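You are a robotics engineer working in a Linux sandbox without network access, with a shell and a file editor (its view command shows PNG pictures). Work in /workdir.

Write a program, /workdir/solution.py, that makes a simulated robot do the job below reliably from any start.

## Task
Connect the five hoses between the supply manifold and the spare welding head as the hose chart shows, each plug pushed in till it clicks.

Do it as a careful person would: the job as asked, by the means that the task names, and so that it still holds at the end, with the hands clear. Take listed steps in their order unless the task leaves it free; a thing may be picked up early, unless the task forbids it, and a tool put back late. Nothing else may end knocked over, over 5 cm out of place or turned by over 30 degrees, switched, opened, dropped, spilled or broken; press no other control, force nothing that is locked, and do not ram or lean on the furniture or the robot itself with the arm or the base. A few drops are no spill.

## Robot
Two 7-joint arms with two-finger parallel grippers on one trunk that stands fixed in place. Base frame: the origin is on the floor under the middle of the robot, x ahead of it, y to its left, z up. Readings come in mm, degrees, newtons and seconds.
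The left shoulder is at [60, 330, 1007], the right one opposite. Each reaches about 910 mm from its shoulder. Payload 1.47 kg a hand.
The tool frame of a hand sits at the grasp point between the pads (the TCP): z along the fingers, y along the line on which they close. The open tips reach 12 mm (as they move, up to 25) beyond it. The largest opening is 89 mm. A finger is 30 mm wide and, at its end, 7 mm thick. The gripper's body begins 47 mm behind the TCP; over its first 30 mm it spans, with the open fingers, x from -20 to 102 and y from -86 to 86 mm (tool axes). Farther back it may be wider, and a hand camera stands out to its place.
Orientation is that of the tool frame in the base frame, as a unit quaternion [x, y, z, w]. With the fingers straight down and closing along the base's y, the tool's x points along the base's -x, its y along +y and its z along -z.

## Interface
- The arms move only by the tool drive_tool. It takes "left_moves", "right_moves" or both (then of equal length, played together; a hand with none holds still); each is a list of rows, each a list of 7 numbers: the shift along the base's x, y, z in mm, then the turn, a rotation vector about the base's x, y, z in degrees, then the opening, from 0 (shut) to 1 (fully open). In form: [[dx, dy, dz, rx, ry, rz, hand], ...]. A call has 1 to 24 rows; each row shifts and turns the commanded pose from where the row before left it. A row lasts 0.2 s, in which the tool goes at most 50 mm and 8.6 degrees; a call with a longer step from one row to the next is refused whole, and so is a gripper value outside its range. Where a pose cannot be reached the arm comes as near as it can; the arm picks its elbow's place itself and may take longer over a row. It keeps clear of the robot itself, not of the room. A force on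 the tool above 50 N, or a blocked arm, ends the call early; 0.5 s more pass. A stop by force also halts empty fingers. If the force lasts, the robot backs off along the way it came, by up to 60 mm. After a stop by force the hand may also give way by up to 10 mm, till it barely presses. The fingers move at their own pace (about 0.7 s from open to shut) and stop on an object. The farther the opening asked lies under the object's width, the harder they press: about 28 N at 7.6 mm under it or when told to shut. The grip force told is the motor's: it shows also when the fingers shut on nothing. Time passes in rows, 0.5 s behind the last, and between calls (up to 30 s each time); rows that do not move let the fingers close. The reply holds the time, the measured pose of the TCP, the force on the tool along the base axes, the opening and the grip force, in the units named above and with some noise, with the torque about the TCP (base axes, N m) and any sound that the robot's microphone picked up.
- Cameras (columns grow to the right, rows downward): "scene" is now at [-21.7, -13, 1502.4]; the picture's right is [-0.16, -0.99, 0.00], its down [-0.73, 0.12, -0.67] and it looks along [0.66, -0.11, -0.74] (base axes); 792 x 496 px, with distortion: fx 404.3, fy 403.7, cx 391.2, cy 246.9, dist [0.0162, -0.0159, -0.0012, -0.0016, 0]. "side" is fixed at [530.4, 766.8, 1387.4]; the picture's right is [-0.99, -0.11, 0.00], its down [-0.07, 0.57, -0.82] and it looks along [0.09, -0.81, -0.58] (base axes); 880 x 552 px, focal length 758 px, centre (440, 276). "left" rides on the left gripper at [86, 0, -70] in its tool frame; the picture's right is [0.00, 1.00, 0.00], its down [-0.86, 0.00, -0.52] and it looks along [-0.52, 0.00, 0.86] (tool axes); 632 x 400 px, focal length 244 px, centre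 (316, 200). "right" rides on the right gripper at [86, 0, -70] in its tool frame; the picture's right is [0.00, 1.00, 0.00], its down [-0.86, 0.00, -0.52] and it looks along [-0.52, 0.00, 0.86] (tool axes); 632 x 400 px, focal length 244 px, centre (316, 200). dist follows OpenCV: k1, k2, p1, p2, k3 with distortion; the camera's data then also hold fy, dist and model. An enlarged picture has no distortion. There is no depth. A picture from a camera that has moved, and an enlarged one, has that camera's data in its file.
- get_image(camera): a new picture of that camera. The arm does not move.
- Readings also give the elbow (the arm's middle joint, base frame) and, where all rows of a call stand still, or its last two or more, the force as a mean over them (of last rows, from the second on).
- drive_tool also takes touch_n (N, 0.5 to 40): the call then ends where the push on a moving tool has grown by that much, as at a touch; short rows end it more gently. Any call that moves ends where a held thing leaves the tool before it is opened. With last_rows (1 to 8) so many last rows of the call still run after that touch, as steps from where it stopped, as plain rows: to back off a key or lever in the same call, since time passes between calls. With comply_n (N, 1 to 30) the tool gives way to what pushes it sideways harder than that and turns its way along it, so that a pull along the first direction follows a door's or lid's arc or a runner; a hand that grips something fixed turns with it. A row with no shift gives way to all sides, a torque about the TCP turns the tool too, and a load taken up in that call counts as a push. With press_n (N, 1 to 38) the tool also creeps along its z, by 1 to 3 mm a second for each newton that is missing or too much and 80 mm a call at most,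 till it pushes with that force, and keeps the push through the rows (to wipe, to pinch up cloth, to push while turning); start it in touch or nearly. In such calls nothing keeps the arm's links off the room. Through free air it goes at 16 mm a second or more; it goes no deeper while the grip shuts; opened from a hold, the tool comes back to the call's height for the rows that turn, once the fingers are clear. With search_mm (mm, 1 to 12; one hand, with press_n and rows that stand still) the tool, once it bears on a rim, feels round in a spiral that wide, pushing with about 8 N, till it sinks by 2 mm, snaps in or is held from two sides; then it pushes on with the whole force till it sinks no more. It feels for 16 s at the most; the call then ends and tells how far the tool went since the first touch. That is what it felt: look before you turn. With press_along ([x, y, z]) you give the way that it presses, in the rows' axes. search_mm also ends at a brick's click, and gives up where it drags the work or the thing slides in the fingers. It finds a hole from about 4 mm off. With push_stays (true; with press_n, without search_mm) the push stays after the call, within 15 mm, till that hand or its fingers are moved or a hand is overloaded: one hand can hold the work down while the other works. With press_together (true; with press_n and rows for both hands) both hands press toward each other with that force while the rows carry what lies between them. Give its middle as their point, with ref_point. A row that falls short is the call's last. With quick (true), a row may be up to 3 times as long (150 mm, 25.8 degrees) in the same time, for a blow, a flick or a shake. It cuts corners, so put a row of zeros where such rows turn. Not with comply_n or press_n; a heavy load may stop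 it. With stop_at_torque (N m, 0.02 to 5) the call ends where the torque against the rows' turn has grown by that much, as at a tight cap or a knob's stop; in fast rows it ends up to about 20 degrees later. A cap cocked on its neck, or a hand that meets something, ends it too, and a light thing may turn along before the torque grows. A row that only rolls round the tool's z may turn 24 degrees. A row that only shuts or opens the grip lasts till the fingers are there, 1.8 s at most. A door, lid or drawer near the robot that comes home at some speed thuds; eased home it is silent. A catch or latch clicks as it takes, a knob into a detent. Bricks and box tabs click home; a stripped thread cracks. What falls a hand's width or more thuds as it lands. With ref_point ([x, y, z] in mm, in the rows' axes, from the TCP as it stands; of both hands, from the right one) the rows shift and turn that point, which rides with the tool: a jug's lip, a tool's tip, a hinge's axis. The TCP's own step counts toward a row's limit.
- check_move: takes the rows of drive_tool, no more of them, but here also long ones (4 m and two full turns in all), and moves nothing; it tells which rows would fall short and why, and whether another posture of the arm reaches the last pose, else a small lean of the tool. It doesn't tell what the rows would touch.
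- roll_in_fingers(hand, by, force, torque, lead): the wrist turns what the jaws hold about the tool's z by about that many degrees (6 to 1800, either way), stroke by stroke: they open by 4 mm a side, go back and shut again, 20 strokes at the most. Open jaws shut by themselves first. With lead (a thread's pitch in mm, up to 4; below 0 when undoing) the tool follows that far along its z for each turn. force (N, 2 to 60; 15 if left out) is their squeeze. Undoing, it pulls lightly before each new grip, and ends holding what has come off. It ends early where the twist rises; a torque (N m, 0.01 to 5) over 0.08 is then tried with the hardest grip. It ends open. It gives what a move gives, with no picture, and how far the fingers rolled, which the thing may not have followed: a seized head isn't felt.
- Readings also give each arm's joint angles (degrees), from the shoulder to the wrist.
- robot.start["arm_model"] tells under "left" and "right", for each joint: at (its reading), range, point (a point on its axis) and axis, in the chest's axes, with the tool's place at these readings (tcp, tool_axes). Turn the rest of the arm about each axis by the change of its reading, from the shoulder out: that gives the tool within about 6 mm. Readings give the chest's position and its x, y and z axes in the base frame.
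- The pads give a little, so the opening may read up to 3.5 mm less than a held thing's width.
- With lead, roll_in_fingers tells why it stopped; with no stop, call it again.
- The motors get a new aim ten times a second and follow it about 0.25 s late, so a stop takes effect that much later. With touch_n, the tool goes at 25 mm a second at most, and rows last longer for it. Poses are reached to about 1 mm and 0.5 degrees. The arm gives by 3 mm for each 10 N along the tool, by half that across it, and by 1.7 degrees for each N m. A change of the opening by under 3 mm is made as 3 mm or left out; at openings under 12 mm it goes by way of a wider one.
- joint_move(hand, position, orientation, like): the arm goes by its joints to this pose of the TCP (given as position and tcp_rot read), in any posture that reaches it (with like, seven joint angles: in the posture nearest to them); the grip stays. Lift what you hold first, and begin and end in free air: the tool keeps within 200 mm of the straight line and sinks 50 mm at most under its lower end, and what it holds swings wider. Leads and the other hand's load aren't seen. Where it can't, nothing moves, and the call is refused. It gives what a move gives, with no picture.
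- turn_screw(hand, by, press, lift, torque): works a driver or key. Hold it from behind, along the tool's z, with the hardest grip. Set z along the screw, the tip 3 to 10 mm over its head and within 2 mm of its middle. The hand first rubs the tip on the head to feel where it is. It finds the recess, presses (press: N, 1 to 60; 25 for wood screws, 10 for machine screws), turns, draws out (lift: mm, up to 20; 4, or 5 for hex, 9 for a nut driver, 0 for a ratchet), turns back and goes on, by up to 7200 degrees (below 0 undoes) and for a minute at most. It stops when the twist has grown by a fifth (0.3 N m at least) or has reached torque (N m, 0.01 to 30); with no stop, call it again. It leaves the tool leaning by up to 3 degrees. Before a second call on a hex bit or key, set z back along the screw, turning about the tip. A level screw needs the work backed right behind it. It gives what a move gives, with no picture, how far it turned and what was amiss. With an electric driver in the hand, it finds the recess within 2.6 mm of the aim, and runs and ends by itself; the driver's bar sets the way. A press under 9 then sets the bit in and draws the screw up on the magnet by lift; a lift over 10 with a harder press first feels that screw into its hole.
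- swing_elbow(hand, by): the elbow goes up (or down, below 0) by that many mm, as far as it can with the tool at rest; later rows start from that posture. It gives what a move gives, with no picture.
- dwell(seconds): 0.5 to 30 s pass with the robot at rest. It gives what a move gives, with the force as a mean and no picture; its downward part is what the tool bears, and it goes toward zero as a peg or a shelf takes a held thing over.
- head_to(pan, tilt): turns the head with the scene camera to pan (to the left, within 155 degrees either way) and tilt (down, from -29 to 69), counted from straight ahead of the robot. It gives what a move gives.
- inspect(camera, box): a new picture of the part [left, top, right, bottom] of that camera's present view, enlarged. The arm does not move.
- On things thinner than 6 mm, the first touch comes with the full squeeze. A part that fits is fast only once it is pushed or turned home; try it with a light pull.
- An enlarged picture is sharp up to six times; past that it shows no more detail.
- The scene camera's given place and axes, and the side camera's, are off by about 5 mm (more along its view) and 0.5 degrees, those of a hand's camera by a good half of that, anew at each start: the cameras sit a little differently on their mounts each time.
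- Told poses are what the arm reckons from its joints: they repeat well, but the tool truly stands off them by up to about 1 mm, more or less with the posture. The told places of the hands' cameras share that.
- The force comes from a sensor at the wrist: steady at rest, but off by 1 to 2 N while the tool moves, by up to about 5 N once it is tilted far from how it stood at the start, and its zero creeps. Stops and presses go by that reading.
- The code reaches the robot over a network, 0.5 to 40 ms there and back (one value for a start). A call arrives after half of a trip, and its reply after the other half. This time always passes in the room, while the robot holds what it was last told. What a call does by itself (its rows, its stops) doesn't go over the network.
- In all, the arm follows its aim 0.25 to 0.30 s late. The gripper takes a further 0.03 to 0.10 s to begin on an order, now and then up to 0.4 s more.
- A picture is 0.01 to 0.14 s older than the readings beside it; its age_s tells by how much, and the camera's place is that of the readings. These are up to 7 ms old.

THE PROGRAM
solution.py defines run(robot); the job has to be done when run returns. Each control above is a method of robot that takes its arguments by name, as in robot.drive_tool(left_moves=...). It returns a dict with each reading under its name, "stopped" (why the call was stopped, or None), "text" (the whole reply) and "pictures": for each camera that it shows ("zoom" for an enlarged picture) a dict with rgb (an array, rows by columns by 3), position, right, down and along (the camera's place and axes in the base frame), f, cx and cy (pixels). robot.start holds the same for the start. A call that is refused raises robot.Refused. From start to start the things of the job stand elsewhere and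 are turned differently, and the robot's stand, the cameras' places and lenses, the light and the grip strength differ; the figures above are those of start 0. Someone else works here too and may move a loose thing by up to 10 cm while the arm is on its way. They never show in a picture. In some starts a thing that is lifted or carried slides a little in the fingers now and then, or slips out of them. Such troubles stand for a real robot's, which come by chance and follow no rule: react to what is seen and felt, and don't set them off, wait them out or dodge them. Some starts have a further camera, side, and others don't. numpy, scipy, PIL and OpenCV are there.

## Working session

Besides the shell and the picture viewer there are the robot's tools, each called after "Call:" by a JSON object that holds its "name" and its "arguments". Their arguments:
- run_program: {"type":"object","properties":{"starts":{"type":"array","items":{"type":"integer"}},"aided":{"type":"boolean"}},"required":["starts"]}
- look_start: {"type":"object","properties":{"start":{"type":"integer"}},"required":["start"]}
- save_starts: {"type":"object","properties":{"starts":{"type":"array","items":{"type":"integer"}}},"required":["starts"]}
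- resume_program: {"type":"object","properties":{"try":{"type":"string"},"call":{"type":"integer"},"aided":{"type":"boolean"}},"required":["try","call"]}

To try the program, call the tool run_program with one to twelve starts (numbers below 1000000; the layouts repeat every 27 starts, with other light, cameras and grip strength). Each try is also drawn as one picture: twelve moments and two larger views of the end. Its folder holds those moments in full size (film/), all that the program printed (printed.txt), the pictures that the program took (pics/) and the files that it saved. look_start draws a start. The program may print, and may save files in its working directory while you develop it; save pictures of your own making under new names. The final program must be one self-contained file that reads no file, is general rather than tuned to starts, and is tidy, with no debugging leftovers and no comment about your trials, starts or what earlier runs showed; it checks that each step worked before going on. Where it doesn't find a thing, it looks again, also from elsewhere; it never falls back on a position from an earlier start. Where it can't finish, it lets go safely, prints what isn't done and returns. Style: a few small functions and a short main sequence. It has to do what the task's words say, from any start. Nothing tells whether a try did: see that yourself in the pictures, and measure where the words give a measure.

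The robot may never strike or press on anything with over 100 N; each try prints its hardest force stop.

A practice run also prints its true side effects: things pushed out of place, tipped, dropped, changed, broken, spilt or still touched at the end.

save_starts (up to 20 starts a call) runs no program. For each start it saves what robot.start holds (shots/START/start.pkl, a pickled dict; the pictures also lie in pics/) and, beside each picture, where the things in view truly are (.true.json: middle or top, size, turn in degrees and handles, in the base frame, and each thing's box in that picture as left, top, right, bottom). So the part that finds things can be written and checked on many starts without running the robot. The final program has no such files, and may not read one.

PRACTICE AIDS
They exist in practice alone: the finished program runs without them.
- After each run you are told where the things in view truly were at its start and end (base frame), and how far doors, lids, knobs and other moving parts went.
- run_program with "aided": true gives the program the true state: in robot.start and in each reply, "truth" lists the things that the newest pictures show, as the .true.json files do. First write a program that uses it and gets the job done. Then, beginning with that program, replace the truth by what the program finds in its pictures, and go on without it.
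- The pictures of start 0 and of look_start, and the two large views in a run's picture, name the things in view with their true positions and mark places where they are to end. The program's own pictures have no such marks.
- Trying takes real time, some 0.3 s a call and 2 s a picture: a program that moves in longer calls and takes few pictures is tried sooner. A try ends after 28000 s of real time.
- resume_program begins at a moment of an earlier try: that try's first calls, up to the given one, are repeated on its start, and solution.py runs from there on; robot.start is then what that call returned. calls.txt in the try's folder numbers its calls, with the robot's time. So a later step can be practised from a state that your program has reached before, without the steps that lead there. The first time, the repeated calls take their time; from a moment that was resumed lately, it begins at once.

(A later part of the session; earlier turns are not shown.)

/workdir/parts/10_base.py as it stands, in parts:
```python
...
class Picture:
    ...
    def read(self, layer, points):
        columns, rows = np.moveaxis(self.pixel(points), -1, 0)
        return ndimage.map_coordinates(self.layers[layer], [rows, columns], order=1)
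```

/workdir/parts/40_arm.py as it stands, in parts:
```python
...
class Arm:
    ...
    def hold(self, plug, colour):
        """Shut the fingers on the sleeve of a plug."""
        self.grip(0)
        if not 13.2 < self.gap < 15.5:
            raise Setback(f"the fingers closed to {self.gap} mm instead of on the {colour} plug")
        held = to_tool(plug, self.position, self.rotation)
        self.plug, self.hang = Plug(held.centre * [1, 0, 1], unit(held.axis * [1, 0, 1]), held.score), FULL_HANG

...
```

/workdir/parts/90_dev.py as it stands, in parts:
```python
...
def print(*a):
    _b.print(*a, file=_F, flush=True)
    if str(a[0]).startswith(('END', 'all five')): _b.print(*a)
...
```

Call:
{"name": "run_program", "arguments": {"starts": [57,58,85,34,73,84,111,139,100,31,88,46], "aided": true}}

```text
start 57: the program ran to its end; ended at 1266 s after 522 calls; force stops 0; side effects: none; picture: runs/035_start57/film.png
truly, at the start (base frame, mm): blue hose middle [701.0, 126.0, 744.0]; blue hose plug middle [803.0, 14.0, 747.0], turned -19.0 degrees; blue hose plug middle [759.0, 28.0, 747.0], turned 163.0 degrees; red hose middle [702.0, -197.0, 744.0]; red hose plug middle [641.0, -57.0, 747.0], turned -147.0 degrees; red hose plug middle [679.0, -31.0, 747.0], turned 38.0 degrees; green hose middle [554.0, 305.0, 744.0]; green hose plug middle [597.0, 146.0, 747.0], turned -35.0 degrees; green hose plug middle [551.0, 141.0, 747.0], turned -127.0 degrees; yellow hose middle [596.0, -90.0, 744.0]; yellow hose plug middle [631.0, 55.0, 747.0], turned 177.0 degrees; yellow hose plug middle [677.0, 54.0, 747.0], turned 1.0 degrees; white hose middle [729.0, -350.0, 744.0]; white hose plug middle [602.0, -452.0, 747.0], turned -74.0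 degrees; white hose plug middle [576.0, -414.0, 747.0], turned -86.0 degrees
truly, at the end (base frame, mm): blue hose middle [596.0, 113.0, 775.0]; blue hose plug middle [718.0, 268.0, 798.0], turned 86.0 degrees; blue hose plug middle [718.0, -64.0, 798.0], turned 91.0 degrees; red hose middle [588.0, 47.0, 777.0]; red hose plug middle [718.0, -112.0, 798.0], turned -92.0 degrees; red hose plug middle [718.0, 220.0, 798.0], turned 92.0 degrees; green hose middle [626.0, 79.0, 797.0]; green hose plug middle [718.0, -159.0, 798.0], turned -92.0 degrees; green hose plug middle [718.0, 316.0, 798.0], turned 92.0 degrees; yellow hose middle [591.0, -43.0, 782.0]; yellow hose plug middle [718.0, 124.0, 798.0], turned 90.0 degrees; yellow hose plug middle [718.0, -208.0, 798.0], turned 90.0 degrees; white hose middle [608.0, -43.0, 797.0]; white hose plug middle [716.0, -256.0, 797.0], turned -72.0 degrees; white hose plug middle [718.0, 172.0, 798.0], turned -89.0 degrees
all five hoses are connected
END calls 522 clock 1265.7 real 3266

start 58: the program ran to its end; ended at 1365 s after 581 calls; force stops 0; side effects: none; picture: runs/035_start58/film.png
truly, at the start (base frame, mm): blue hose middle [659.0, 76.0, 763.0]; blue hose plug middle [735.0, 35.0, 747.0], turned -27.0 degrees; blue hose plug middle [693.0, 58.0, 750.0], turned -38.0 degrees; red hose middle [695.0, -221.0, 744.0]; red hose plug middle [629.0, -72.0, 747.0], turned -172.0 degrees; red hose plug middle [672.0, -55.0, 747.0], turned 175.0 degrees; green hose middle [665.0, 181.0, 744.0]; green hose plug middle [609.0, 26.0, 747.0], turned 154.0 degrees; green hose plug middle [568.0, 48.0, 747.0], turned -28.0 degrees; yellow hose middle [494.0, -171.0, 739.0]; yellow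 hose plug middle [539.0, -13.0, 747.0], turned -27.0 degrees; yellow hose plug middle [581.0, -32.0, 747.0], turned -25.0 degrees; white hose middle [739.0, -390.0, 744.0]; white hose plug middle [585.0, -448.0, 747.0], turned 136.0 degrees; white hose plug middle [575.0, -404.0, 747.0], turned -109.0 degrees
truly, at the end (base frame, mm): blue hose middle [619.0, 110.0, 763.0]; blue hose plug middle [718.0, 268.0, 798.0], turned -89.0 degrees; blue hose plug middle [718.0, -64.0, 798.0], turned -90.0 degrees; red hose middle [582.0, 54.0, 777.0]; red hose plug middle [718.0, -112.0, 798.0], turned -91.0 degrees; red hose plug middle [718.0, 220.0, 798.0], turned 90.0 degrees; green hose middle [626.0, 78.0, 794.0]; green hose plug middle [718.0, -160.0, 798.0], turned -91.0 degrees; green hose plug middle [718.0, 315.0, 798.0], turned 91.0 degrees; yellow hose middle [586.0, -38.0, 773.0]; yellow hose plug middle [718.0, 124.0, 798.0], turned -88.0 degrees; yellow hose plug middle [718.0, -208.0, 798.0], turned 89.0 degrees; white hose middle [613.0, -43.0, 801.0]; white hose plug middle [718.0, -256.0, 798.0], turned -78.0 degrees; white hose plug middle [718.0, 172.0, 798.0], turned -90.0 degrees
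all five hoses are connected
END calls 581 clock 1365.4 real 3533

start 85: the program ran to its end; ended at 2050 s after 872 calls; force stops 0; side effects: none; picture: runs/035_start85/film.png
truly, at the start (base frame, mm): blue hose middle [659.0, 76.0, 763.0]; blue hose plug middle [735.0, 35.0, 747.0], turned -27.0 degrees; blue hose plug middle [693.0, 58.0, 750.0], turned -38.0 degrees; red hose middle [695.0, -221.0, 744.0]; red hose plug middle [629.0, -72.0, 747.0], turned -172.0 degrees; red hose plug middle [672.0, -55.0, 747.0], turned 175.0 degrees; green hose middle [665.0, 181.0, 744.0]; green hose plug middle [609.0, 26.0, 747.0], turned 154.0 degrees; green hose plug middle [568.0, 48.0, 747.0], turned -28.0 degrees; yellow hose middle [494.0, -171.0, 739.0]; yellow hose plug middle [539.0, -13.0, 747.0], turned -27.0 degrees; yellow hose plug middle [581.0, -32.0, 747.0], turned -25.0 degrees; white hose middle [739.0, -390.0, 744.0]; white hose plug middle [585.0, -448.0, 747.0], turned 136.0 degrees; white hose plug middle [575.0, -404.0, 747.0], turned -109.0 degrees
truly, at the end (base frame, mm): blue hose middle [671.0, 122.0, 781.0]; blue hose plug middle [718.0, -64.0, 798.0], turned -90.0 degrees; blue hose plug middle [718.0, 268.0, 798.0], turned 88.0 degrees; red hose middle [587.0, 48.0, 776.0]; red hose plug middle [718.0, -112.0, 798.0], turned -91.0 degrees; red hose plug middle [718.0, 220.0, 798.0], turned 91.0 degrees; green hose middle [623.0, 79.0, 791.0]; green hose plug middle [718.0, 315.0, 798.0], turned -86.0 degrees; green hose plug middle [718.0, -160.0, 798.0], turned 89.0 degrees; yellow hose middle [584.0, -47.0, 774.0]; yellow hose plug middle [718.0, 124.0, 798.0], turned -89.0 degrees; yellow hose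 plug middle [718.0, -208.0, 798.0], turned -90.0 degrees; white hose middle [617.0, -43.0, 802.0]; white hose plug middle [718.0, -256.0, 798.0], turned -80.0 degrees; white hose plug middle [718.0, 172.0, 798.0], turned -90.0 degrees
all five hoses are connected
END calls 872 clock 2050.3 real 5916

start 34: the program ran to its end; ended at 1051 s after 435 calls; force stops 0; side effects: none; picture: runs/035_start34/film.png
truly, at the start (base frame, mm): blue hose middle [601.0, 273.0, 745.0]; blue hose plug middle [671.0, 125.0, 747.0], turned -161.0 degrees; blue hose plug middle [607.0, 106.0, 747.0], turned -175.0 degrees; red hose middle [524.0, -118.0, 743.0]; red hose plug middle [568.0, 41.0, 747.0], turned -24.0 degrees; red hose plug middle [610.0, 22.0, 747.0], turned -24.0 degrees; green hose middle [576.0, 341.0, 746.0]; green hose plug middle [597.0, 177.0, 753.0], turned -9.0 degrees; green hose plug middle [503.0, 184.0, 747.0], turned -18.0 degrees; yellow hose middle [664.0, -151.0, 747.0]; yellow hose plug middle [667.0, -33.0, 747.0], turned 53.0 degrees; yellow hose plug middle [703.0, -4.0, 747.0], turned 38.0 degrees; white hose middle [697.0, -444.0, 744.0]; white hose plug middle [534.0, -423.0, 747.0], turned 115.0 degrees; white hose plug middle [546.0, -379.0, 747.0], turned -143.0 degrees
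truly, at the end (base frame, mm): blue hose middle [582.0, 99.0, 783.0]; blue hose plug middle [718.0, 268.0, 798.0], turned -90.0 degrees; blue hose plug middle [718.0, -64.0, 798.0], turned 90.0 degrees; red hose middle [587.0, 50.0, 767.0]; red hose plug middle [718.0, -112.0, 798.0], turned 90.0 degrees; red hose plug middle [718.0, 220.0, 798.0], turned -79.0 degrees; green hose middle [644.0, 79.0, 799.0]; green hose plug middle [718.0, -159.0, 798.0], turned 88.0 degrees; green hose plug middle [718.0, 315.0, 798.0], turned -86.0 degrees; yellow hose middle [627.0, -52.0, 786.0]; yellow hose plug middle [718.0, -208.0, 798.0], turned -92.0 degrees; yellow hose plug middle [718.0, 124.0, 798.0], turned 89.0 degrees; white hose middle [619.0, -42.0, 800.0]; white hose plug middle [718.0, -256.0, 798.0], turned -89.0 degrees; white hose plug middle [718.0, 172.0, 798.0], turned -90.0 degrees
all five hoses are connected
END calls 435 clock 1050.8 real 2444

start 73: the program ran to its end; ended at 1238 s after 507 calls; force stops 0; side effects: none; picture: runs/035_start73/film.png
truly, at the start (base frame, mm): blue hose middle [612.0, 336.0, 744.0]; blue hose plug middle [663.0, 179.0, 747.0], turned -130.0 degrees; blue hose plug middle [618.0, 171.0, 747.0], turned -27.0 degrees; red hose middle [686.0, -54.0, 745.0]; red hose plug middle [637.0, 54.0, 747.0], turned 5.0 degrees; red hose plug middle [683.0, 58.0, 747.0], turned -175.0 degrees; green hose middle [526.0, 213.0, 744.0]; green hose plug middle [572.0, 55.0, 747.0], turned -132.0 degrees; green hose plug middle [526.0, 48.0, 747.0], turned -29.0 degrees; yellow hose middle [701.0, -172.0, 750.0]; yellow hose plug middle [653.0, -32.0, 748.0], turned 24.0 degrees; yellow hose plug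 middle [691.0, -7.0, 747.0], turned 11.0 degrees; white hose middle [719.0, -346.0, 744.0]; white hose plug middle [575.0, -426.0, 747.0], turned -90.0 degrees; white hose plug middle [558.0, -383.0, 747.0], turned 136.0 degrees
truly, at the end (base frame, mm): blue hose middle [582.0, 99.0, 776.0]; blue hose plug middle [718.0, -64.0, 798.0], turned -92.0 degrees; blue hose plug middle [718.0, 268.0, 798.0], turned 91.0 degrees; red hose middle [641.0, 64.0, 790.0]; red hose plug middle [718.0, -111.0, 798.0], turned -86.0 degrees; red hose plug middle [718.0, 220.0, 798.0], turned -89.0 degrees; green hose middle [630.0, 76.0, 787.0]; green hose plug middle [718.0, 315.0, 798.0], turned -88.0 degrees; green hose plug middle [718.0, -160.0, 798.0], turned 88.0 degrees; yellow hose middle [596.0, -47.0, 772.0]; yellow hose plug middle [718.0, -208.0, 798.0], turned -91.0 degrees; yellow hose plug middle [718.0, 124.0, 798.0], turned -90.0 degrees; white hose middle [625.0, -42.0, 810.0]; white hose plug middle [718.0, -256.0, 798.0], turned -75.0 degrees; white hose plug middle [718.0, 172.0, 798.0], turned -89.0 degrees
all five hoses are connected
END calls 507 clock 1238.2 real 3298

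start 84: the program ran to its end; ended at 1361 s after 542 calls; force stops 0; side effects: none; picture: runs/035_start84/film.png
truly, at the start (base frame, mm): blue hose middle [701.0, 126.0, 744.0]; blue hose plug middle [803.0, 14.0, 747.0], turned -19.0 degrees; blue hose plug middle [759.0, 28.0, 747.0], turned 163.0 degrees; red hose middle [702.0, -197.0, 744.0]; red hose plug middle [641.0, -57.0, 747.0], turned -147.0 degrees; red hose plug middle [679.0, -31.0, 747.0], turned 38.0 degrees; green hose middle [554.0, 305.0, 744.0]; green hose plug middle [597.0, 146.0, 747.0], turned -35.0 degrees; green hose plug middle [551.0, 141.0, 747.0], turned -127.0 degrees; yellow hose middle [596.0, -90.0, 744.0]; yellow hose plug middle [631.0, 55.0, 747.0], turned 177.0 degrees; yellow hose plug middle [677.0, 54.0, 747.0], turned 1.0 degrees; white hose middle [729.0, -350.0, 744.0]; white hose plug middle [602.0, -452.0, 747.0], turned -74.0 degrees; white hose plug middle [576.0, -414.0, 747.0], turned -86.0 degrees
truly, at the end (base frame, mm): blue hose middle [596.0, 112.0, 775.0]; blue hose plug middle [718.0, 268.0, 798.0], turned 87.0 degrees; blue hose plug middle [718.0, -64.0, 798.0], turned 90.0 degrees; red hose middle [590.0, 48.0, 775.0]; red hose plug middle [718.0, -112.0, 798.0], turned -92.0 degrees; red hose plug middle [718.0, 220.0, 798.0], turned 91.0 degrees; green hose middle [628.0, 79.0, 792.0]; green hose plug middle [718.0, -159.0, 798.0], turned -93.0 degrees; green hose plug middle [718.0, 316.0, 798.0], turned 92.0 degrees; yellow hose middle [602.0, -48.0, 774.0]; yellow hose plug middle [718.0, -208.0, 798.0], turned -89.0 degrees; yellow hose plug middle [718.0, 124.0, 798.0], turned -89.0 degrees; white hose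 middle [618.0, -41.0, 795.0]; white hose plug middle [718.0, -256.0, 798.0], turned -89.0 degrees; white hose plug middle [718.0, 172.0, 798.0], turned -90.0 degrees
all five hoses are connected
END calls 542 clock 1361.2 real 3495

start 111: the program ran to its end; ended at 1416 s after 580 calls; force stops 0; side effects: none; picture: runs/035_start111/film.png
truly, at the start (base frame, mm): blue hose middle [701.0, 126.0, 744.0]; blue hose plug middle [803.0, 14.0, 747.0], turned -19.0 degrees; blue hose plug middle [759.0, 28.0, 747.0], turned 163.0 degrees; red hose middle [702.0, -197.0, 744.0]; red hose plug middle [641.0, -57.0, 747.0], turned -147.0 degrees; red hose plug middle [679.0, -31.0, 747.0], turned 38.0 degrees; green hose middle [554.0, 305.0, 744.0]; green hose plug middle [597.0, 146.0, 747.0], turned -35.0 degrees; green hose plug middle [551.0, 141.0, 747.0], turned -127.0 degrees; yellow hose middle [596.0, -90.0, 744.0]; yellow hose plug middle [631.0, 55.0, 747.0], turned 177.0 degrees; yellow hose plug middle [677.0, 54.0, 747.0], turned 1.0 degrees; white hose middle [729.0, -350.0, 744.0]; white hose plug middle [602.0, -452.0, 747.0], turned -74.0 degrees; white hose plug middle [576.0, -414.0, 747.0], turned -86.0 degrees
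truly, at the end (base frame, mm): blue hose middle [603.0, 104.0, 778.0]; blue hose plug middle [718.0, 268.0, 798.0], turned -90.0 degrees; blue hose plug middle [718.0, -64.0, 798.0], turned 90.0 degrees; red hose middle [588.0, 49.0, 777.0]; red hose plug middle [718.0, -112.0, 798.0], turned -92.0 degrees; red hose plug middle [718.0, 220.0, 798.0], turned 91.0 degrees; green hose middle [626.0, 79.0, 796.0]; green hose plug middle [718.0, 316.0, 798.0], turned -88.0 degrees; green hose plug middle [718.0, -160.0, 798.0], turned 89.0 degrees; yellow hose middle [604.0, -60.0, 789.0]; yellow hose plug middle [718.0, 124.0, 798.0], turned -89.0 degrees; yellow hose plug middle [718.0, -208.0, 798.0], turned 90.0 degrees; white hose middle [606.0, -44.0, 800.0]; white hose plug middle [716.0, -256.0, 798.0], turned -77.0 degrees; white hose plug middle [718.0, 172.0, 798.0], turned -90.0 degrees
all five hoses are connected
END calls 580 clock 1416.0 real 3746

start 139: the program ran to its end; ended at 2804 s after 1172 calls; force stops 0; side effects: blue hose b is still touched; picture: runs/035_start139/film.png
truly, at the start (base frame, mm): blue hose middle [659.0, 76.0, 763.0]; blue hose plug middle [735.0, 35.0, 747.0], turned -27.0 degrees; blue hose plug middle [693.0, 58.0, 750.0], turned -38.0 degrees; red hose middle [695.0, -221.0, 744.0]; red hose plug middle [629.0, -72.0, 747.0], turned -172.0 degrees; red hose plug middle [672.0, -55.0, 747.0], turned 175.0 degrees; green hose middle [665.0, 181.0, 744.0]; green hose plug middle [609.0, 26.0, 747.0], turned 154.0 degrees; green hose plug middle [568.0, 48.0, 747.0], turned -28.0 degrees; yellow hose middle [494.0, -171.0, 739.0]; yellow hose plug middle [539.0, -13.0, 747.0], turned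 -27.0 degrees; yellow hose plug middle [581.0, -32.0, 747.0], turned -25.0 degrees; white hose middle [739.0, -390.0, 744.0]; white hose plug middle [585.0, -448.0, 747.0], turned 136.0 degrees; white hose plug middle [575.0, -404.0, 747.0], turned -109.0 degrees
truly, at the end (base frame, mm): blue hose middle [643.0, -5.0, 892.0]; blue hose plug middle [817.0, 31.0, 754.0], turned -38.0 degrees; blue hose plug middle [622.0, -112.0, 1102.0], turned -158.0 degrees; red hose middle [580.0, 53.0, 781.0]; red hose plug middle [718.0, -112.0, 798.0], turned -91.0 degrees; red hose plug middle [717.0, 220.0, 798.0], turned 93.0 degrees; green hose middle [634.0, 74.0, 796.0]; green hose plug middle [717.0, 315.0, 798.0], turned 93.0 degrees; green hose plug middle [717.0, -159.0, 798.0], turned 87.0 degrees; yellow hose middle [581.0, -39.0, 772.0]; yellow hose plug middle [717.0, 124.0, 798.0], turned -86.0 degrees; yellow hose plug middle [718.0, -208.0, 798.0], turned 90.0 degrees; white hose middle [628.0, -36.0, 808.0]; white hose plug middle [717.0, -255.0, 798.0], turned -95.0 degrees; white hose plug middle [717.0, 171.0, 798.0], turned -88.0 degrees; hose chart middle [934.0, -61.0, 873.0], turned -87.0 degrees
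END calls 1171 clock 2801.2 real 8287

start 100: the program ran to its end; ended at 1223 s after 511 calls; force stops 0; side effects: none; picture: runs/035_start100/film.png
truly, at the start (base frame, mm): blue hose middle [612.0, 336.0, 744.0]; blue hose plug middle [663.0, 179.0, 747.0], turned -130.0 degrees; blue hose plug middle [618.0, 171.0, 747.0], turned -27.0 degrees; red hose middle [686.0, -54.0, 745.0]; red hose plug middle [637.0, 54.0, 747.0], turned 5.0 degrees; red hose plug middle [683.0, 58.0, 747.0], turned -175.0 degrees; green hose middle [526.0, 213.0, 744.0]; green hose plug middle [572.0, 55.0, 747.0], turned -132.0 degrees; green hose plug middle [526.0, 48.0, 747.0], turned -29.0 degrees; yellow hose middle [701.0, -172.0, 750.0]; yellow hose plug middle [653.0, -32.0, 748.0], turned 24.0 degrees; yellow hose plug middle [691.0, -7.0, 747.0], turned 11.0 degrees; white hose middle [719.0, -346.0, 744.0]; white hose plug middle [575.0, -426.0, 747.0], turned -90.0 degrees; white hose plug middle [558.0, -383.0, 747.0], turned 136.0 degrees
truly, at the end (base frame, mm): blue hose middle [584.0, 104.0, 772.0]; blue hose plug middle [718.0, -64.0, 798.0], turned -91.0 degrees; blue hose plug middle [718.0, 268.0, 798.0], turned 91.0 degrees; red hose middle [631.0, 78.0, 797.0]; red hose plug middle [718.0, -112.0, 798.0], turned -74.0 degrees; red hose plug middle [718.0, 220.0, 798.0], turned -89.0 degrees; green hose middle [627.0, 78.0, 786.0]; green hose plug middle [718.0, 315.0, 798.0], turned -88.0 degrees; green hose plug middle [718.0, -160.0, 798.0], turned 88.0 degrees; yellow hose middle [597.0, -48.0, 773.0]; yellow hose plug middle [718.0, -208.0, 798.0], turned -91.0 degrees; yellow hose plug middle [718.0, 124.0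, 798.0], turned -94.0 degrees; white hose middle [617.0, -42.0, 795.0]; white hose plug middle [718.0, -256.0, 797.0], turned -26.0 degrees; white hose plug middle [718.0, 172.0, 798.0], turned -90.0 degrees
all five hoses are connected
END calls 511 clock 1223.1 real 3062

start 31: the program ran to its end; ended at 1639 s after 734 calls; force stops 0; side effects: blue hose a on the floor; blue hose b on the floor; picture: runs/035_start31/film.png
truly, at the start (base frame, mm): blue hose middle [659.0, 76.0, 763.0]; blue hose plug middle [735.0, 35.0, 747.0], turned -27.0 degrees; blue hose plug middle [693.0, 58.0, 750.0], turned -38.0 degrees; red hose middle [695.0, -221.0, 744.0]; red hose plug middle [629.0, -72.0, 747.0], turned -172.0 degrees; red hose plug middle [672.0, -55.0, 747.0], turned 175.0 degrees; green hose middle [665.0, 181.0, 744.0]; green hose plug middle [609.0, 26.0, 747.0], turned 154.0 degrees; green hose plug middle [568.0, 48.0, 747.0], turned -28.0 degrees; yellow hose middle [494.0, -171.0, 739.0]; yellow hose plug middle [539.0, -13.0, 747.0], turned -27.0 degrees; yellow hose plug middle [581.0, -32.0, 747.0], turned -25.0 degrees; white hose middle [739.0, -390.0, 744.0]; white hose plug middle [585.0, -448.0, 747.0], turned 136.0 degrees; white hose plug middle [575.0, -404.0, 747.0], turned -109.0 degrees
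truly, at the end (base frame, mm): blue hose middle [201.0, 339.0, 17.0]; blue hose plug middle [218.0, 445.0, 7.0], turned 100.0 degrees; blue hose plug middle [117.0, 409.0, 11.0], turned 145.0 degrees; red hose middle [582.0, 55.0, 781.0]; red hose plug middle [718.0, -112.0, 798.0], turned -90.0 degrees; red hose plug middle [718.0, 220.0, 798.0], turned 91.0 degrees; green hose middle [629.0, 79.0, 794.0]; green hose plug middle [718.0, -160.0, 798.0], turned -92.0 degrees; green hose plug middle [718.0, 316.0, 798.0], turned 92.0 degrees; yellow hose middle [596.0, -43.0, 776.0]; yellow hose plug middle [718.0, 124.0, 798.0], turned 92.0 degrees; yellow hose plug middle [718.0, -208.0, 798.0], turned 89.0 degrees; white hose middle [617.0, -43.0, 795.0]; white hose plug middle [718.0, -256.0, 797.0], turned -73.0 degrees; white hose plug middle [718.0, 172.0, 797.0], turned -90.0 degrees
END calls 734 clock 1638.5 real 4105

start 88: the program ran to its end; ended at 1237 s after 512 calls; force stops 0; side effects: none; picture: runs/035_start88/film.png
truly, at the start (base frame, mm): blue hose middle [601.0, 273.0, 745.0]; blue hose plug middle [671.0, 125.0, 747.0], turned -161.0 degrees; blue hose plug middle [607.0, 106.0, 747.0], turned -175.0 degrees; red hose middle [524.0, -118.0, 743.0]; red hose plug middle [568.0, 41.0, 747.0], turned -24.0 degrees; red hose plug middle [610.0, 22.0, 747.0], turned -24.0 degrees; green hose middle [576.0, 341.0, 746.0]; green hose plug middle [597.0, 177.0, 753.0], turned -9.0 degrees; green hose plug middle [503.0, 184.0, 747.0], turned -18.0 degrees; yellow hose middle [664.0, -151.0, 747.0]; yellow hose plug middle [667.0, -33.0, 747.0], turned 53.0 degrees; yellow hose plug middle [703.0, -4.0, 747.0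], turned 38.0 degrees; white hose middle [697.0, -444.0, 744.0]; white hose plug middle [534.0, -423.0, 747.0], turned 115.0 degrees; white hose plug middle [546.0, -379.0, 747.0], turned -143.0 degrees
truly, at the end (base frame, mm): blue hose middle [583.0, 101.0, 780.0]; blue hose plug middle [718.0, 268.0, 798.0], turned -90.0 degrees; blue hose plug middle [718.0, -64.0, 798.0], turned 89.0 degrees; red hose middle [587.0, 51.0, 764.0]; red hose plug middle [718.0, -112.0, 798.0], turned 91.0 degrees; red hose plug middle [718.0, 220.0, 798.0], turned -78.0 degrees; green hose middle [637.0, 78.0, 794.0]; green hose plug middle [718.0, -160.0, 798.0], turned 89.0 degrees; green hose plug middle [718.0, 315.0, 798.0], turned -79.0 degrees; yellow hose middle [637.0, -21.0, 782.0]; yellow hose plug middle [718.0, -208.0, 798.0], turned -90.0 degrees; yellow hose plug middle [718.0, 124.0, 798.0], turned -90.0 degrees; white hose middle [618.0, -43.0, 799.0]; white hose plug middle [718.0, -256.0, 798.0], turned -94.0 degrees; white hose plug middle [718.0, 172.0, 798.0], turned -88.0 degrees
all five hoses are connected
END calls 512 clock 1236.8 real 3072

start 46: the program ran to its end; ended at 2216 s after 921 calls; force stops 0; side effects: none; picture: runs/035_start46/film.png
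truly, at the start (base frame, mm): blue hose middle [612.0, 336.0, 744.0]; blue hose plug middle [663.0, 179.0, 747.0], turned -130.0 degrees; blue hose plug middle [618.0, 171.0, 747.0], turned -27.0 degrees; red hose middle [686.0, -54.0, 745.0]; red hose plug middle [637.0, 54.0, 747.0], turned 5.0 degrees; red hose plug middle [683.0, 58.0, 747.0], turned -175.0 degrees; green hose middle [526.0, 213.0, 744.0]; green hose plug middle [572.0, 55.0, 747.0], turned -132.0 degrees; green hose plug middle [526.0, 48.0, 747.0], turned -29.0 degrees; yellow hose middle [701.0, -172.0, 750.0]; yellow hose plug middle [653.0, -32.0, 748.0], turned 24.0 degrees; yellow hose plug middle [691.0, -7.0, 747.0], turned 11.0 degrees; white hose middle [719.0, -346.0, 744.0]; white hose plug middle [575.0, -426.0, 747.0], turned -90.0 degrees; white hose plug middle [558.0, -383.0, 747.0], turned 136.0 degrees
truly, at the end (base frame, mm): blue hose middle [582.0, 103.0, 775.0]; blue hose plug middle [718.0, -64.0, 798.0], turned -92.0 degrees; blue hose plug middle [718.0, 268.0, 798.0], turned 91.0 degrees; red hose middle [637.0, 57.0, 771.0]; red hose plug middle [718.0, 219.0, 798.0], turned -77.0 degrees; red hose plug middle [718.0, -111.0, 798.0], turned 88.0 degrees; green hose middle [643.0, 76.0, 797.0]; green hose plug middle [718.0, 315.0, 798.0], turned -88.0 degrees; green hose plug middle [718.0, -160.0, 798.0], turned -92.0 degrees; yellow hose middle [585.0, -37.0, 787.0]; yellow hose plug middle [718.0, 124.0, 798.0], turned -88.0 degrees; yellow hose plug middle [718.0, -208.0, 798.0], turned 90.0 degrees; white hose middle [618.0, -41.0, 796.0]; white hose plug middle [718.0, -256.0, 798.0], turned -86.0 degrees; white hose plug middle [718.0, 172.0, 798.0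], turned -90.0 degrees
all five hoses are connected
END calls 921 clock 2215.5 real 6230
```

```bash
cd /workdir; python3 tmp/ov2.py 035 58 85 139 31 46
```

```text
start31:
  #32 t39 blue l HOSE >H !#53right does not see blue !#62right does not see blue !#79right did not arrive (out of reach !#90right does not see blue !#100right does not see blue [: thud']] !#135left does not see blue !#151left does not see blue !#162left does not see blue !#180left did not arrive (out of reach) !#191left does not see blue !#201left does not see blue !#210left does not see blue !#210hanging blue cannot be taken !! [: thud, thud']]
  #225 t457 blue r  >P !#264left did not arrive  [: thud', 'stop] !#267left did not arrive  [: thud, thud']] !#268hose slipped from right hand !#269hose slipped from right hand !!
  #276 t587 yellow r HOSE >H [: thud']] S - S + gNon
  #371 t829 yellow l  >P +
  #402 t896 red r HOSE >H + +
  #501 t1130 green l HOSE >H + +
  #589 t1352 white r  >P + +
  check
  check gNon gNon
  check
  check gNon gNon
  check
  check gNon gNon not done: blue hose to COOL IN not done: blue hose to WATER OUT
start46:
  #32 t38 yellow r HOSE >H !#71left does not see yellow !#80left does not see yellow !#90left does not see yellow !#100left does not see yellow !#124left did not arrive (out of reach) !#135left does not see yellow !#151left does not see yellow !#151hanging yellow cannot be taken !!
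  #164 t344 yellow r HOSE >P !#173right does not see yellow !!
  #178 t358 yellow r HOSE >H !#200left does not see yellow !#210left does not see yellow !#219left does not see yellow !#229left does not see yellow !#238left does not see yellow !#248left does not see yellow !#257left does not see yellow !#257hanging yellow cannot be taken !!
  #272 t632 yellow r  >P !#300left does not see yellow !#309left does not see yellow !#319left does not see yellow !#328left does not see yellow !#338left does not see yellow !#347left does not see yellow !#357left does not see yellow !#357hanging yellow cannot be taken !!
  #370 t897 red l  >P + +
  #437 t1065 blue l HOSE >H S + +
  #523 t1287 green l HOSE >H !#550right does not see green !#577green does not hang still !#593right did not arrive (out of reach S + - [: thud']] gNon
  #686 t1638 green l  REDO [: pop']] S + +
  #744 t1794 white r  >P S + +
  #826 t1983 yellow r HOSE >H S + +
  check all five hoses are connected
start58:
  #32 t38 blue l HOSE >H !#53right does not see blue !#62right does not see blue !#114left did not arrive  !#146closed to 12.4 mm  !#157left does not see blue !#185blue does not hang still S + S +
  #237 t499 yellow l  >P S + +
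  #305 t667 red r HOSE >H !#335closed to 0.0 mm  S + S +
  #415 t942 green l HOSE >H + S +
  #502 t1171 white r  >P S + S +
  check all five hoses are connected
start85:
  #32 t38 blue l HOSE >H !#53right does not see blue !#62right does not see blue !#107closed to 0.0 mm  !#128closed to 0.0 mm  !#152blue points away from left hand !#171closed to 0.0 mm  !#191left did not arrive (out of reach) !#212closed to 0.0 mm  !#233closed to 0.0 mm  !#233hanging blue cannot be taken !!
  #251 t560 blue r HOSE >H !#287closed to 4.1 mm  !#307closed to 0.0 mm  !#327closed to 0.0 mm  !#342left does not see blue !#372closed to 4.8 mm  !#398closed to 4.8 mm  !#422left did not arrive (out of reach) !#422hanging blue cannot be taken !!
  #439 t967 blue r HOSE >H !#461left does not see blue !#470left does not see blue S + +
  #551 t1269 yellow l  !#554no place to grip yellow hose where !!
  #559 t1281 yellow r  >P S + +
  #627 t1451 red r HOSE >H S + S +
  #727 t1691 green l HOSE >P + S +
  #795 t1862 white r  >P + +
  check all five hoses are connected
start139:
  #32 t39 blue l HOSE >H !#53right does not see blue !#62right does not see blue !#111closed to 6.1 mm  !#141left did not arrive  !#152left does not see blue S - S +
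  #221 t501 yellow l  >P + +
  #288 t673 red r HOSE >H S + S +
  #388 t919 green l HOSE >H !#394something lies under left hand !!
  #400 t942 green l HOSE >H !#406something lies under left hand !!
  #414 t973 green l HOSE >H !#420something lies under left hand !!
  #426 t997 green l HOSE >H !#432something lies under left hand !!
  #440 t1027 white r  >P S - + gNon
  #518 t1226 white r  REDO [: pop']] S + +
  #575 t1387 green l HOSE >H !#581something lies under left hand !!
  #588 t1412 green l  >H [: thud']] S + +
  check gNon
  #685 t1668 blue r  REDO [: pop']] !#692right did not arrive  !! !#694right did not arrive  [: thud']]
  #699 t1701 blue r HOSE !#702no place to grip blue hose where i !!
  #707 t1711 blue r HOSE >H !#713something lies under right hand !!
  #721 t1739 blue r HOSE !#724no place to grip blue hose where i !!
  #729 t1750 blue r HOSE >H !#735something lies under right hand !!
  #743 t1780 blue r HOSE >H !#749something lies under right hand !!
  #757 t1812 blue r HOSE !#760no place to grip blue hose where i !!
  #765 t1822 blue r HOSE !#768no place to grip blue hose where i !!
  #773 t1833 blue r HOSE >H !#779something lies under right hand !!
  #787 t1864 blue r HOSE !#790no place to grip blue hose where i !!
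  #795 t1875 blue l HOSE >H !#807left did not arrive  !!
  #818 t1937 blue l HOSE >H !#839right does not see blue !#848right does not see blue !#883left does not see blue !#893left does not see blue !#904left does not see blue !#914left does not see blue !#925left does not see blue !#935left does not see blue !#946left does not see blue !#946hanging blue cannot be taken !!
  #959 t2258 blue r  >P !#978right did not arrive  !#980right did not arrive  !#982right did not arrive  !!
  #995 t2387 blue r  >P S S - + gNon
  #1077 t2588 blue r  REDO [: pop']] !#1084right did not arrive  !! !#1086right did not arrive  [: thud']]
  #1091 t2621 blue l HOSE >H !#1099closed to 0.0 mm  !!
  #1106 t2647 blue l HOSE >H !#1114closed to 1.4 mm  !!
  #1122 t2681 blue l HOSE >H !#1130closed to 0.0 mm  !!
  #1137 t2707 blue l HOSE >H
```

View /workdir/runs/035_start31/film.png

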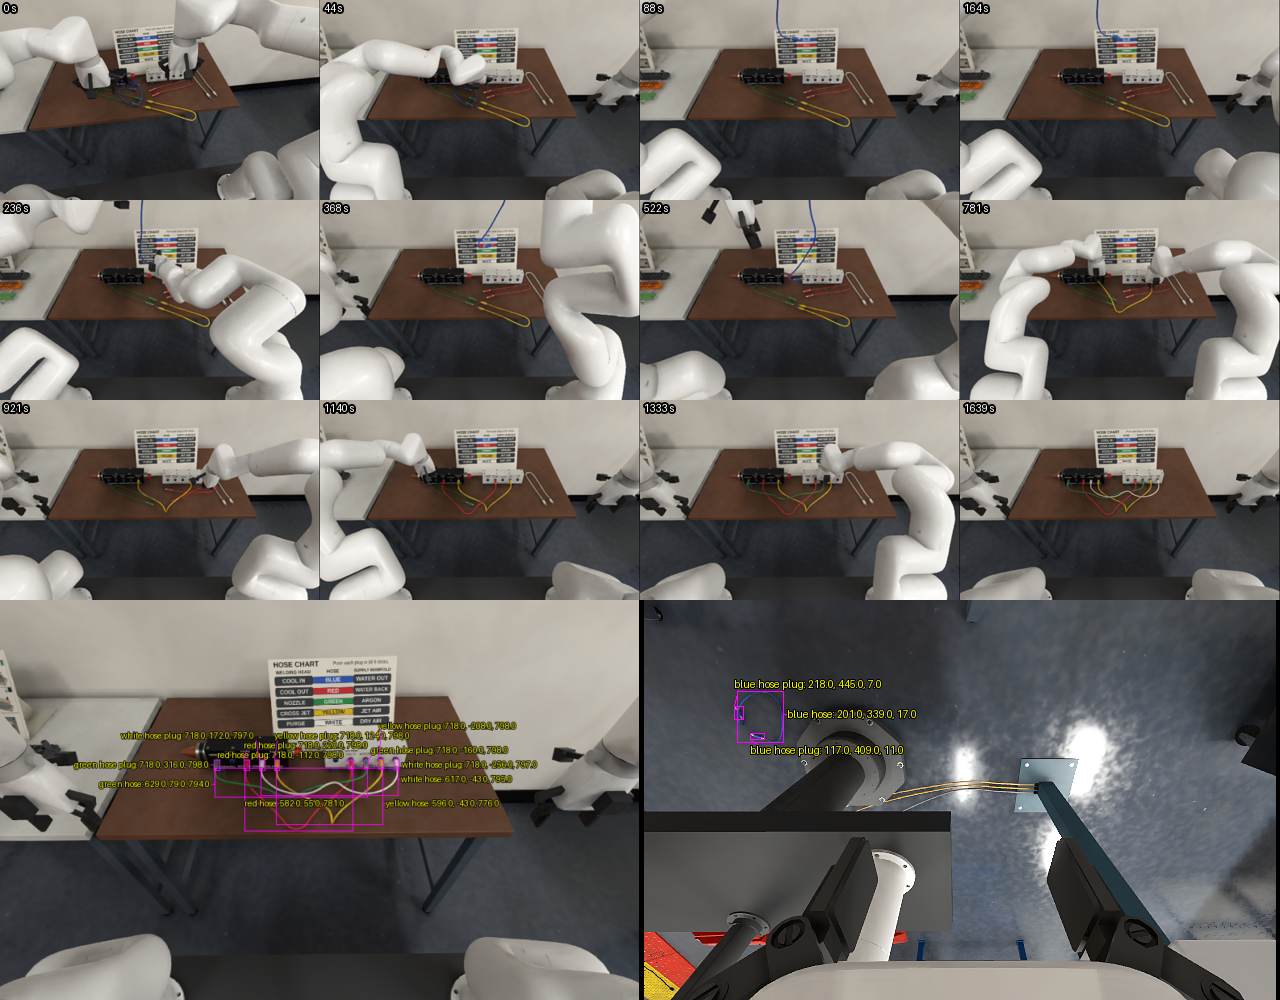

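```bash
cd /workdir && cat > tmp/miss.py <<'E'
import sys,re,glob
for run in sorted(glob.glob('runs/%s_start*'%sys.argv[1]),key=lambda r:int(r.split('start')[1])):
    if len(sys.argv)>2 and run.split('start')[1] not in sys.argv[2:]: continue
    L=open(run+'/log.txt').read().split('\n');print(run[5:]);last=[];fits=[];hold=None
    for i,l in enumerate(L):
        m=re.search(r'inspect (left|right) p(\d+) ?(.*)',l)
        if m: last=(last+[(m[2],m[3],m[1])])[-2:]
        if 'dwell' in l and ' T7 ' in L[i-1]: fits=[];hold=re.search(r'([lr]) n.*-> (\[.*?\]).*gap(\S+)',L[i-1]).groups()
        m=re.search(r'fit_sleeve -> Plug\(\[(.*?)\] yaw(\S+) pitch(\S+) (\S+)\) ERR \[(.*?)\] tilt (\S+)',l)
        if m: fits.append('y%.0f p%.0f s%s e%.0f'%(float(m[2]),float(m[3]),m[4],sum(float(v)**2 for v in m[5].split())**.5))
        if 'RAISE' in l and hold and re.search('not see|closed to|out of reach|points away|hang still',l):
            print(' ',l.split()[0],l.split('RAISE')[1][5:32].replace('hand ',''),'|',hold[0],[round(v) for v in eval(hold[1])],'P' if float(hold[2])>12 else 'H','p'+last[0][0],re.sub(r"[ ']|\.0",'',last[1][1]),fits)
E
python3 tmp/miss.py 035 58 85 139 31 46 | cut -c1-210
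```

```text
035_start31
  #53 right does not see the | l [611, 40, 1457] H p12 [(b,[618,-22,1494],75),(b,[661,9,1117],71)] []
  #62 right does not see the | l [609, 40, 1456] H p14 [(b,[618,-23,1493],75),(b,[661,9,1116],71)] []
  #79 right did not arrive ( | l [611, 40, 1327] H p18 [(b,[646,-12,1363],75),(b,[670,34,987],71)] ['y-47 p-12 s0.83 e2', 'y-58 p0 s0.81 e9']
  #90 right does not see the | l [610, 40, 1470] H p20 [(b,[621,-22,1506],75),(b,[661,11,1130],71)] []
  #100 right does not see the | l [609, 41, 1457] H p22 [(b,[652,-5,1494],75),(b,[669,45,1117],71)] []
  #135 left does not see the  | r [635, 6, 1013] P p28 [(b,[654,3,996],61)] []
  #151 left does not see the  | r [632, 3, 1032] P p32 [(b,[653,2,1016],65)] ['y172 p-3 s0.65 e18']
  #162 left does not see the  | r [626, -9, 1109] P p34 [(b,[636,-16,793],101),(b,[652,-6,1104],88)] []
  #180 left did not arrive (o | r [619, -24, 1295] P p38 [(b,[644,-39,1001],102),(b,[642,-13,1300],127)] ['y-79 p14 s0.77 e4', 'y-80 p13 s0.94 e4']
  #191 left does not see the  | r [614, -31, 1378] P p40 [(b,[641,-55,1097],102),(b,[638,-24,1386],143)] []
  #201 left does not see the  | r [609, -40, 1341] P p42 [(b,[653,-54,1076],102),(b,[627,-22,1349],151)] []
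  #210 left does not see the  | r [609, -40, 1356] P p44 [(b,[653,-52,1092],102),(b,[626,-21,1365],151)] []
035_start46
  #71 left does not see the  | r [610, -40, 1339] H p18 [(y,[678,115,1291],53),(y,[710,-45,973],29)] ['y-11 p-60 s0.73 e10', 'y23 p-60 s0.60 e2', 'y7 p-61 s0.96 e1']
  #80 left does not see the  | r [610, -40, 1340] H p20 [(y,[672,117,1293],53),(y,[711,-41,973],28)] []
  #90 left does not see the  | r [610, -41, 1209] H p22 [(y,[709,94,1164],54),(y,[709,-63,843],28)] []
  #100 left does not see the  | r [610, -40, 1469] H p24 [(y,[655,122,1422],53),(y,[710,-27,1102],28)] []
  #124 left did not arrive (o | r [610, -41, 1340] H p30 [(y,[737,70,1294],53),(y,[700,-85,974],28)] ['y-67 p-33 s0.75 e40', 'y29 p-55 s0.73 e3', 'y80 p1 s0.67 e2']
  #135 left does not see the  | r [610, -39, 1210] H p32 [(y,[654,124,1163],53),(y,[709,-25,843],28)] []
  #151 left does not see the  | r [610, -40, 1339] H p36 [(y,[569,120,1293],53),(y,[689,15,973],28)] ['y81 p-32 s0.69 e9']
  #173 right does not see the | r [610, -40, 1339] H p41  ['y81 p-32 s0.69 e9']
  #200 left does not see the  | r [611, -38, 1398] H p46 [(y,[629,71,1441],86),(y,[640,-98,966],27)] []
  #210 left does not see the  | r [610, -40, 1398] H p48 [(y,[626,69,1441],86),(y,[641,-100,966],27)] []
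  #219 left does not see the  | r [610, -40, 1268] H p50 [(y,[674,50,1311],86),(y,[611,-107,835],27)] []
  #229 left does not see the  | r [610, -40, 1468] H p52 [(y,[627,69,1512],86),(y,[641,-100,1037],27)] []
  #238 left does not see the  | r [610, -40, 1398] H p54 [(y,[689,37,1441],86),(y,[599,-106,966],27)] []
  #248 left does not see the  | r [609, -40, 1267] H p56 [(y,[627,69,1311],86),(y,[640,-100,836],27)] []
  #257 left does not see the  | r [611, -40, 1398] H p58 [(y,[581,66,1441],86),(y,[664,-82,966],27)] []
  #300 left does not see the  | r [609, -40, 1468] P p65 [(y,[627,-24,1472],157),(y,[600,-60,922],27)] []
  #309 left does not see the  | r [611, -41, 1470] P p67 [(y,[628,-23,1474],157),(y,[600,-60,922],27)] []
  #319 left does not see the  | r [609, -40, 1340] P p69 [(y,[632,-31,1344],157),(y,[591,-53,794],27)] []
  #328 left does not see the  | r [610, -39, 1470] P p71 [(y,[628,-22,1473],157),(y,[600,-59,923],27)] []
  #338 left does not see the  | r [610, -40, 1471] P p73 [(y,[635,-36,1473],157),(y,[591,-50,924],27)] []
  #347 left does not see the  | r [611, -40, 1340] P p75 [(y,[628,-23,1343],157),(y,[600,-60,794],27)] []
  #357 left does not see the  | r [611, -40, 1469] P p77 [(y,[619,-17,1473],157),(y,[609,-63,924],27)] []
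  #550 right does not see the | l [611, 40, 1281] H p108 [(g,[726,-74,1132],17),(g,[705,-39,955],6),(y,[642,-385,754],98),(y,[697,-354,751],99)] ['y-66 p-82 s0.92 e10']
  #577 green plug does not hang st | l [610, 40, 1282] H p116 [(g,[723,-74,1129],17),(g,[700,-44,956],6),(y,[642,-385,754],98),(y,[697,-354,751],99)] ['y-54 p-84 s0.85 e2', 'y-82 p-76 s0.65 e23', 'y-54 p-82 s0.
  #593 right did not arrive ( | l [610, 40, 1152] H p120 [(g,[760,-18,999],17),(g,[724,2,824],6),(y,[642,-385,754],98),(y,[697,-354,751],99)] ['y-20 p-72 s0.88 e3', 'y-18 p-73 s0.98 e2']
035_start58
  #53 right does not see the | l [611, 40, 1460] H p12 [(b,[620,-22,1497],75),(b,[662,9,1120],71)] []
  #62 right does not see the | l [610, 40, 1461] H p14 [(b,[620,-22,1498],75),(b,[662,11,1122],71)] []
  #146 fingers closed to 12.4 mm i | r [610, -38, 1467] P p32 [(b,[558,-4,968],85),(b,[627,-20,1473],146)] ['y-84 p7 s0.73 e15', 'y-63 p-30 s0.83 e9', 'y-76 p-5 s0.94 e4', 'y-65 p-28 s0.83 e3']
  #157 left does not see the  | r [610, -40, 1340] P p34 [(b,[599,25,840],57),(b,[633,-31,1346],147)] []
  #185 blue plug does not hang sti | r [610, -40, 1470] P p42 [(b,[574,14,970],57),(b,[627,-22,1476],146)] ['y-6 p-44 s0.69 e6', 'y4 p-40 s0.52 e4', 'y43 p-13 s0.58 e22', 'y14 p-34 s0.56 e4', 'y13 p-35 s0.48 e3
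  #335 fingers closed to 0.0 mm in | r [610, -40, 1335] H p66 [(r,[730,94,1276],46),(r,[669,15,951],10)] ['y-63 p-78 s0.81 e5', 'y-4 p-84 s0.81 e3']
035_start85
  #53 right does not see the | l [610, 41, 1456] H p12 [(b,[621,-22,1492],78),(b,[663,11,1119],71)] []
  #62 right does not see the | l [610, 40, 1458] H p14 [(b,[623,-23,1493],78),(b,[663,11,1121],71)] []
  #107 fingers closed to 0.0 mm in | r [611, -42, 1471] P p22 [(b,[557,-10,999],101),(b,[630,-23,1478],132)] ['y-79 p13 s0.85 e2', 'y-80 p12 s1.00 e1']
  #128 fingers closed to 0.0 mm in | r [610, -40, 1470] P p26 [(b,[557,-10,998],101),(b,[629,-21,1476],131)] ['y-79 p12 s0.98 e1', 'y-80 p12 s0.98 e2']
  #152 blue plug points away from  | r [610, -40, 1340] P p32 [(b,[573,10,868],101),(b,[636,-31,1347],132)] ['y-82 p-36 s0.85 e6', 'y-104 p13 s0.98 e1', 'y94 p16 s0.77 e16']
  #171 fingers closed to 0.0 mm in | r [610, -40, 1471] P p36 [(b,[557,-10,998],101),(b,[629,-22,1476],132)] ['y-79 p13 s0.88 e2', 'y-80 p12 s1.00 e2']
  #191 left did not arrive (o | r [610, -40, 1470] P p40 [(b,[584,16,998],101),(b,[637,-36,1476],132)] ['y-113 p12 s0.85 e2', 'y-113 p12 s0.88 e2']
  #212 fingers closed to 0.0 mm in | r [610, -40, 1339] P p44 [(b,[556,-10,867],101),(b,[629,-21,1345],131)] ['y-82 p6 s0.69 e4', 'y-79 p12 s1.00 e1']
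  #233 fingers closed to 0.0 mm in | r [609, -40, 1470] P p48 [(b,[548,-34,998],101),(b,[619,-15,1477],132)] ['y-54 p13 s0.75 e2', 'y-55 p4 s0.85 e3']
  #287 fingers closed to 4.1 mm in | r [609, -39, 1286] H p57 [(b,[661,34,1132],112),(b,[656,2,1095],46)] ['y13 p-80 s0.75 e6', 'y-97 p-48 s0.83 e3', 'y-97 p-42 s0.83 e4']
  #307 fingers closed to 0.0 mm in | r [610, -40, 1287] H p61 [(b,[661,33,1135],116),(b,[656,2,1096],46)] ['y-47 p-61 s0.77 e6', 'y-100 p-48 s0.77 e5']
  #327 fingers closed to 0.0 mm in | r [609, -41, 1156] H p65 [(b,[689,1,1005],116),(b,[670,-25,966],46)] ['y28 p25 s0.71 e3', 'y-5 p14 s0.69 e10']
  #342 left does not see the  | r [609, -40, 1418] H p67 [(b,[659,34,1266],116),(b,[655,2,1227],46)] []
  #372 fingers closed to 4.8 mm in | r [611, -41, 1286] H p75 [(b,[691,-2,1135],116),(b,[673,-27,1096],46)] ['y-40 p-65 s0.79 e7', 'y78 p-50 s0.90 e5', 'y31 p-74 s0.62 e22', 'y42 p-79 s0.67 e20']
  #398 fingers closed to 4.8 mm in | r [610, -39, 1156] H p81 [(b,[677,19,1004],116),(b,[665,-10,966],46)] ['y-97 p-61 s0.83 e5', 'y92 p-52 s0.77 e4', 'y94 p-36 s0.77 e2']
  #422 left did not arrive (o | r [609, -40, 1287] H p87 [(b,[629,46,1134],116),(b,[636,16,1097],46)] ['y89 p6 s0.88 e9', 'y130 p-44 s0.90 e2', 'y122 p-35 s0.85 e2']
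  #461 left does not see the  | r [609, -38, 1391] H p92 [(b,[717,43,1299],130),(b,[656,24,1111],48)] []
  #470 left does not see the  | r [611, -40, 1391] H p94 [(b,[719,41,1299],130),(b,[658,22,1111],48)] []
035_start139
  #53 right does not see the | l [610, 40, 1469] H p12 [(b,[609,-7,1506],61),(b,[653,19,1111],71)] []
  #62 right does not see the | l [610, 39, 1470] H p14 [(b,[609,-7,1507],60),(b,[654,20,1112],71)] []
  #111 fingers closed to 6.1 mm in | r [609, -39, 1471] P p24 [(b,[555,-7,991],105),(b,[627,-21,1478],146)] ['y-75 p21 s0.71 e13', 'y-72 p15 s0.83 e3', 'y-65 p-9 s0.88 e4']
  #152 left does not see the  | r [611, -38, 1337] P p32 [(b,[576,12,854],92),(b,[635,-30,1344],147)] []
  #839 right does not see the | l [609, 40, 1330] H p157 [(b,[578,-71,1160],92),(b,[605,-50,1227],100),(r,[717,220,798],91),(g,[717,315,798],91),(g,[717,-159,798],89),(y,[717,124,798],91),(w,[717,-255,798],90),
  #848 right does not see the | l [610, 40, 1330] H p159 [(b,[577,-70,1161],92),(b,[604,-50,1228],100),(r,[717,220,798],91),(g,[717,315,798],91),(g,[717,-159,798],89),(y,[717,124,798],91),(w,[717,-255,798],90),
  #883 left does not see the  | r [590, -73, 1080] P p165 [(b,[594,-73,1055],44),(b,[478,83,708],45),(r,[717,220,798],91),(g,[717,315,798],91),(g,[717,-159,798],89),(y,[717,124,798],91),(w,[717,-255,798],90),(w
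  #893 left does not see the  | r [589, -74, 1085] P p167 [(b,[593,-73,1061],44),(b,[478,83,708],46),(r,[717,220,798],91),(g,[717,315,798],91),(g,[717,-159,798],89),(y,[717,124,798],91),(w,[717,-255,798],90),(w
  #904 left does not see the  | r [592, -68, 1137] P p169 [(b,[604,-63,1116],54),(b,[478,74,721],59),(r,[717,220,798],91),(g,[717,315,798],91),(g,[717,-159,798],89),(y,[717,124,798],91),(w,[717,-255,798],90),(w
  #914 left does not see the  | r [592, -67, 1149] P p171 [(b,[605,-61,1129],57),(b,[476,72,723],61),(r,[717,220,798],91),(g,[717,315,798],91),(g,[717,-159,798],89),(y,[717,124,798],91),(w,[717,-255,798],90),(w
  #925 left does not see the  | r [589, -67, 1160] P p173 [(b,[604,-62,1140],61),(b,[475,73,724],62),(r,[717,220,798],91),(g,[717,315,798],91),(g,[717,-159,798],89),(y,[717,124,798],91),(w,[717,-255,798],90),(w
  #935 left does not see the  | r [590, -66, 1166] P p175 [(b,[605,-59,1148],63),(b,[475,72,726],63),(r,[717,220,798],91),(g,[717,315,798],91),(g,[717,-159,798],89),(y,[717,124,798],91),(w,[717,-255,798],90),(w
  #946 left does not see the  | r [589, -65, 1187] P p177 [(b,[606,-56,1171],68),(r,[717,220,798],91),(g,[717,315,798],91),(g,[717,-159,798],89),(y,[717,124,798],91),(w,[717,-255,798],90),(w,[717,172,798],90)] 
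  #1099 fingers closed to 0.0 mm in | r [670, -64, 818] P p195 [(r,[717,220,798],91),(g,[717,315,798],91),(g,[717,-159,798],90),(y,[717,124,798],91),(w,[717,-255,798],90),(w,[717,172,798],91)] ['y0 p0 s1.00 e1'
  #1114 fingers closed to 1.4 mm in | r [670, -64, 818] P p195 [(r,[717,220,798],91),(g,[717,315,798],91),(g,[717,-159,798],90),(y,[717,124,798],91),(w,[717,-255,798],90),(w,[717,172,798],91)] ['y0 p0 s1.00 e1'
  #1130 fingers closed to 0.0 mm in | r [670, -64, 818] P p195 [(r,[717,220,798],91),(g,[717,315,798],91),(g,[717,-159,798],90),(y,[717,124,798],91),(w,[717,-255,798],90),(w,[717,172,798],91)] ['y0 p0 s1.00 e1'
```

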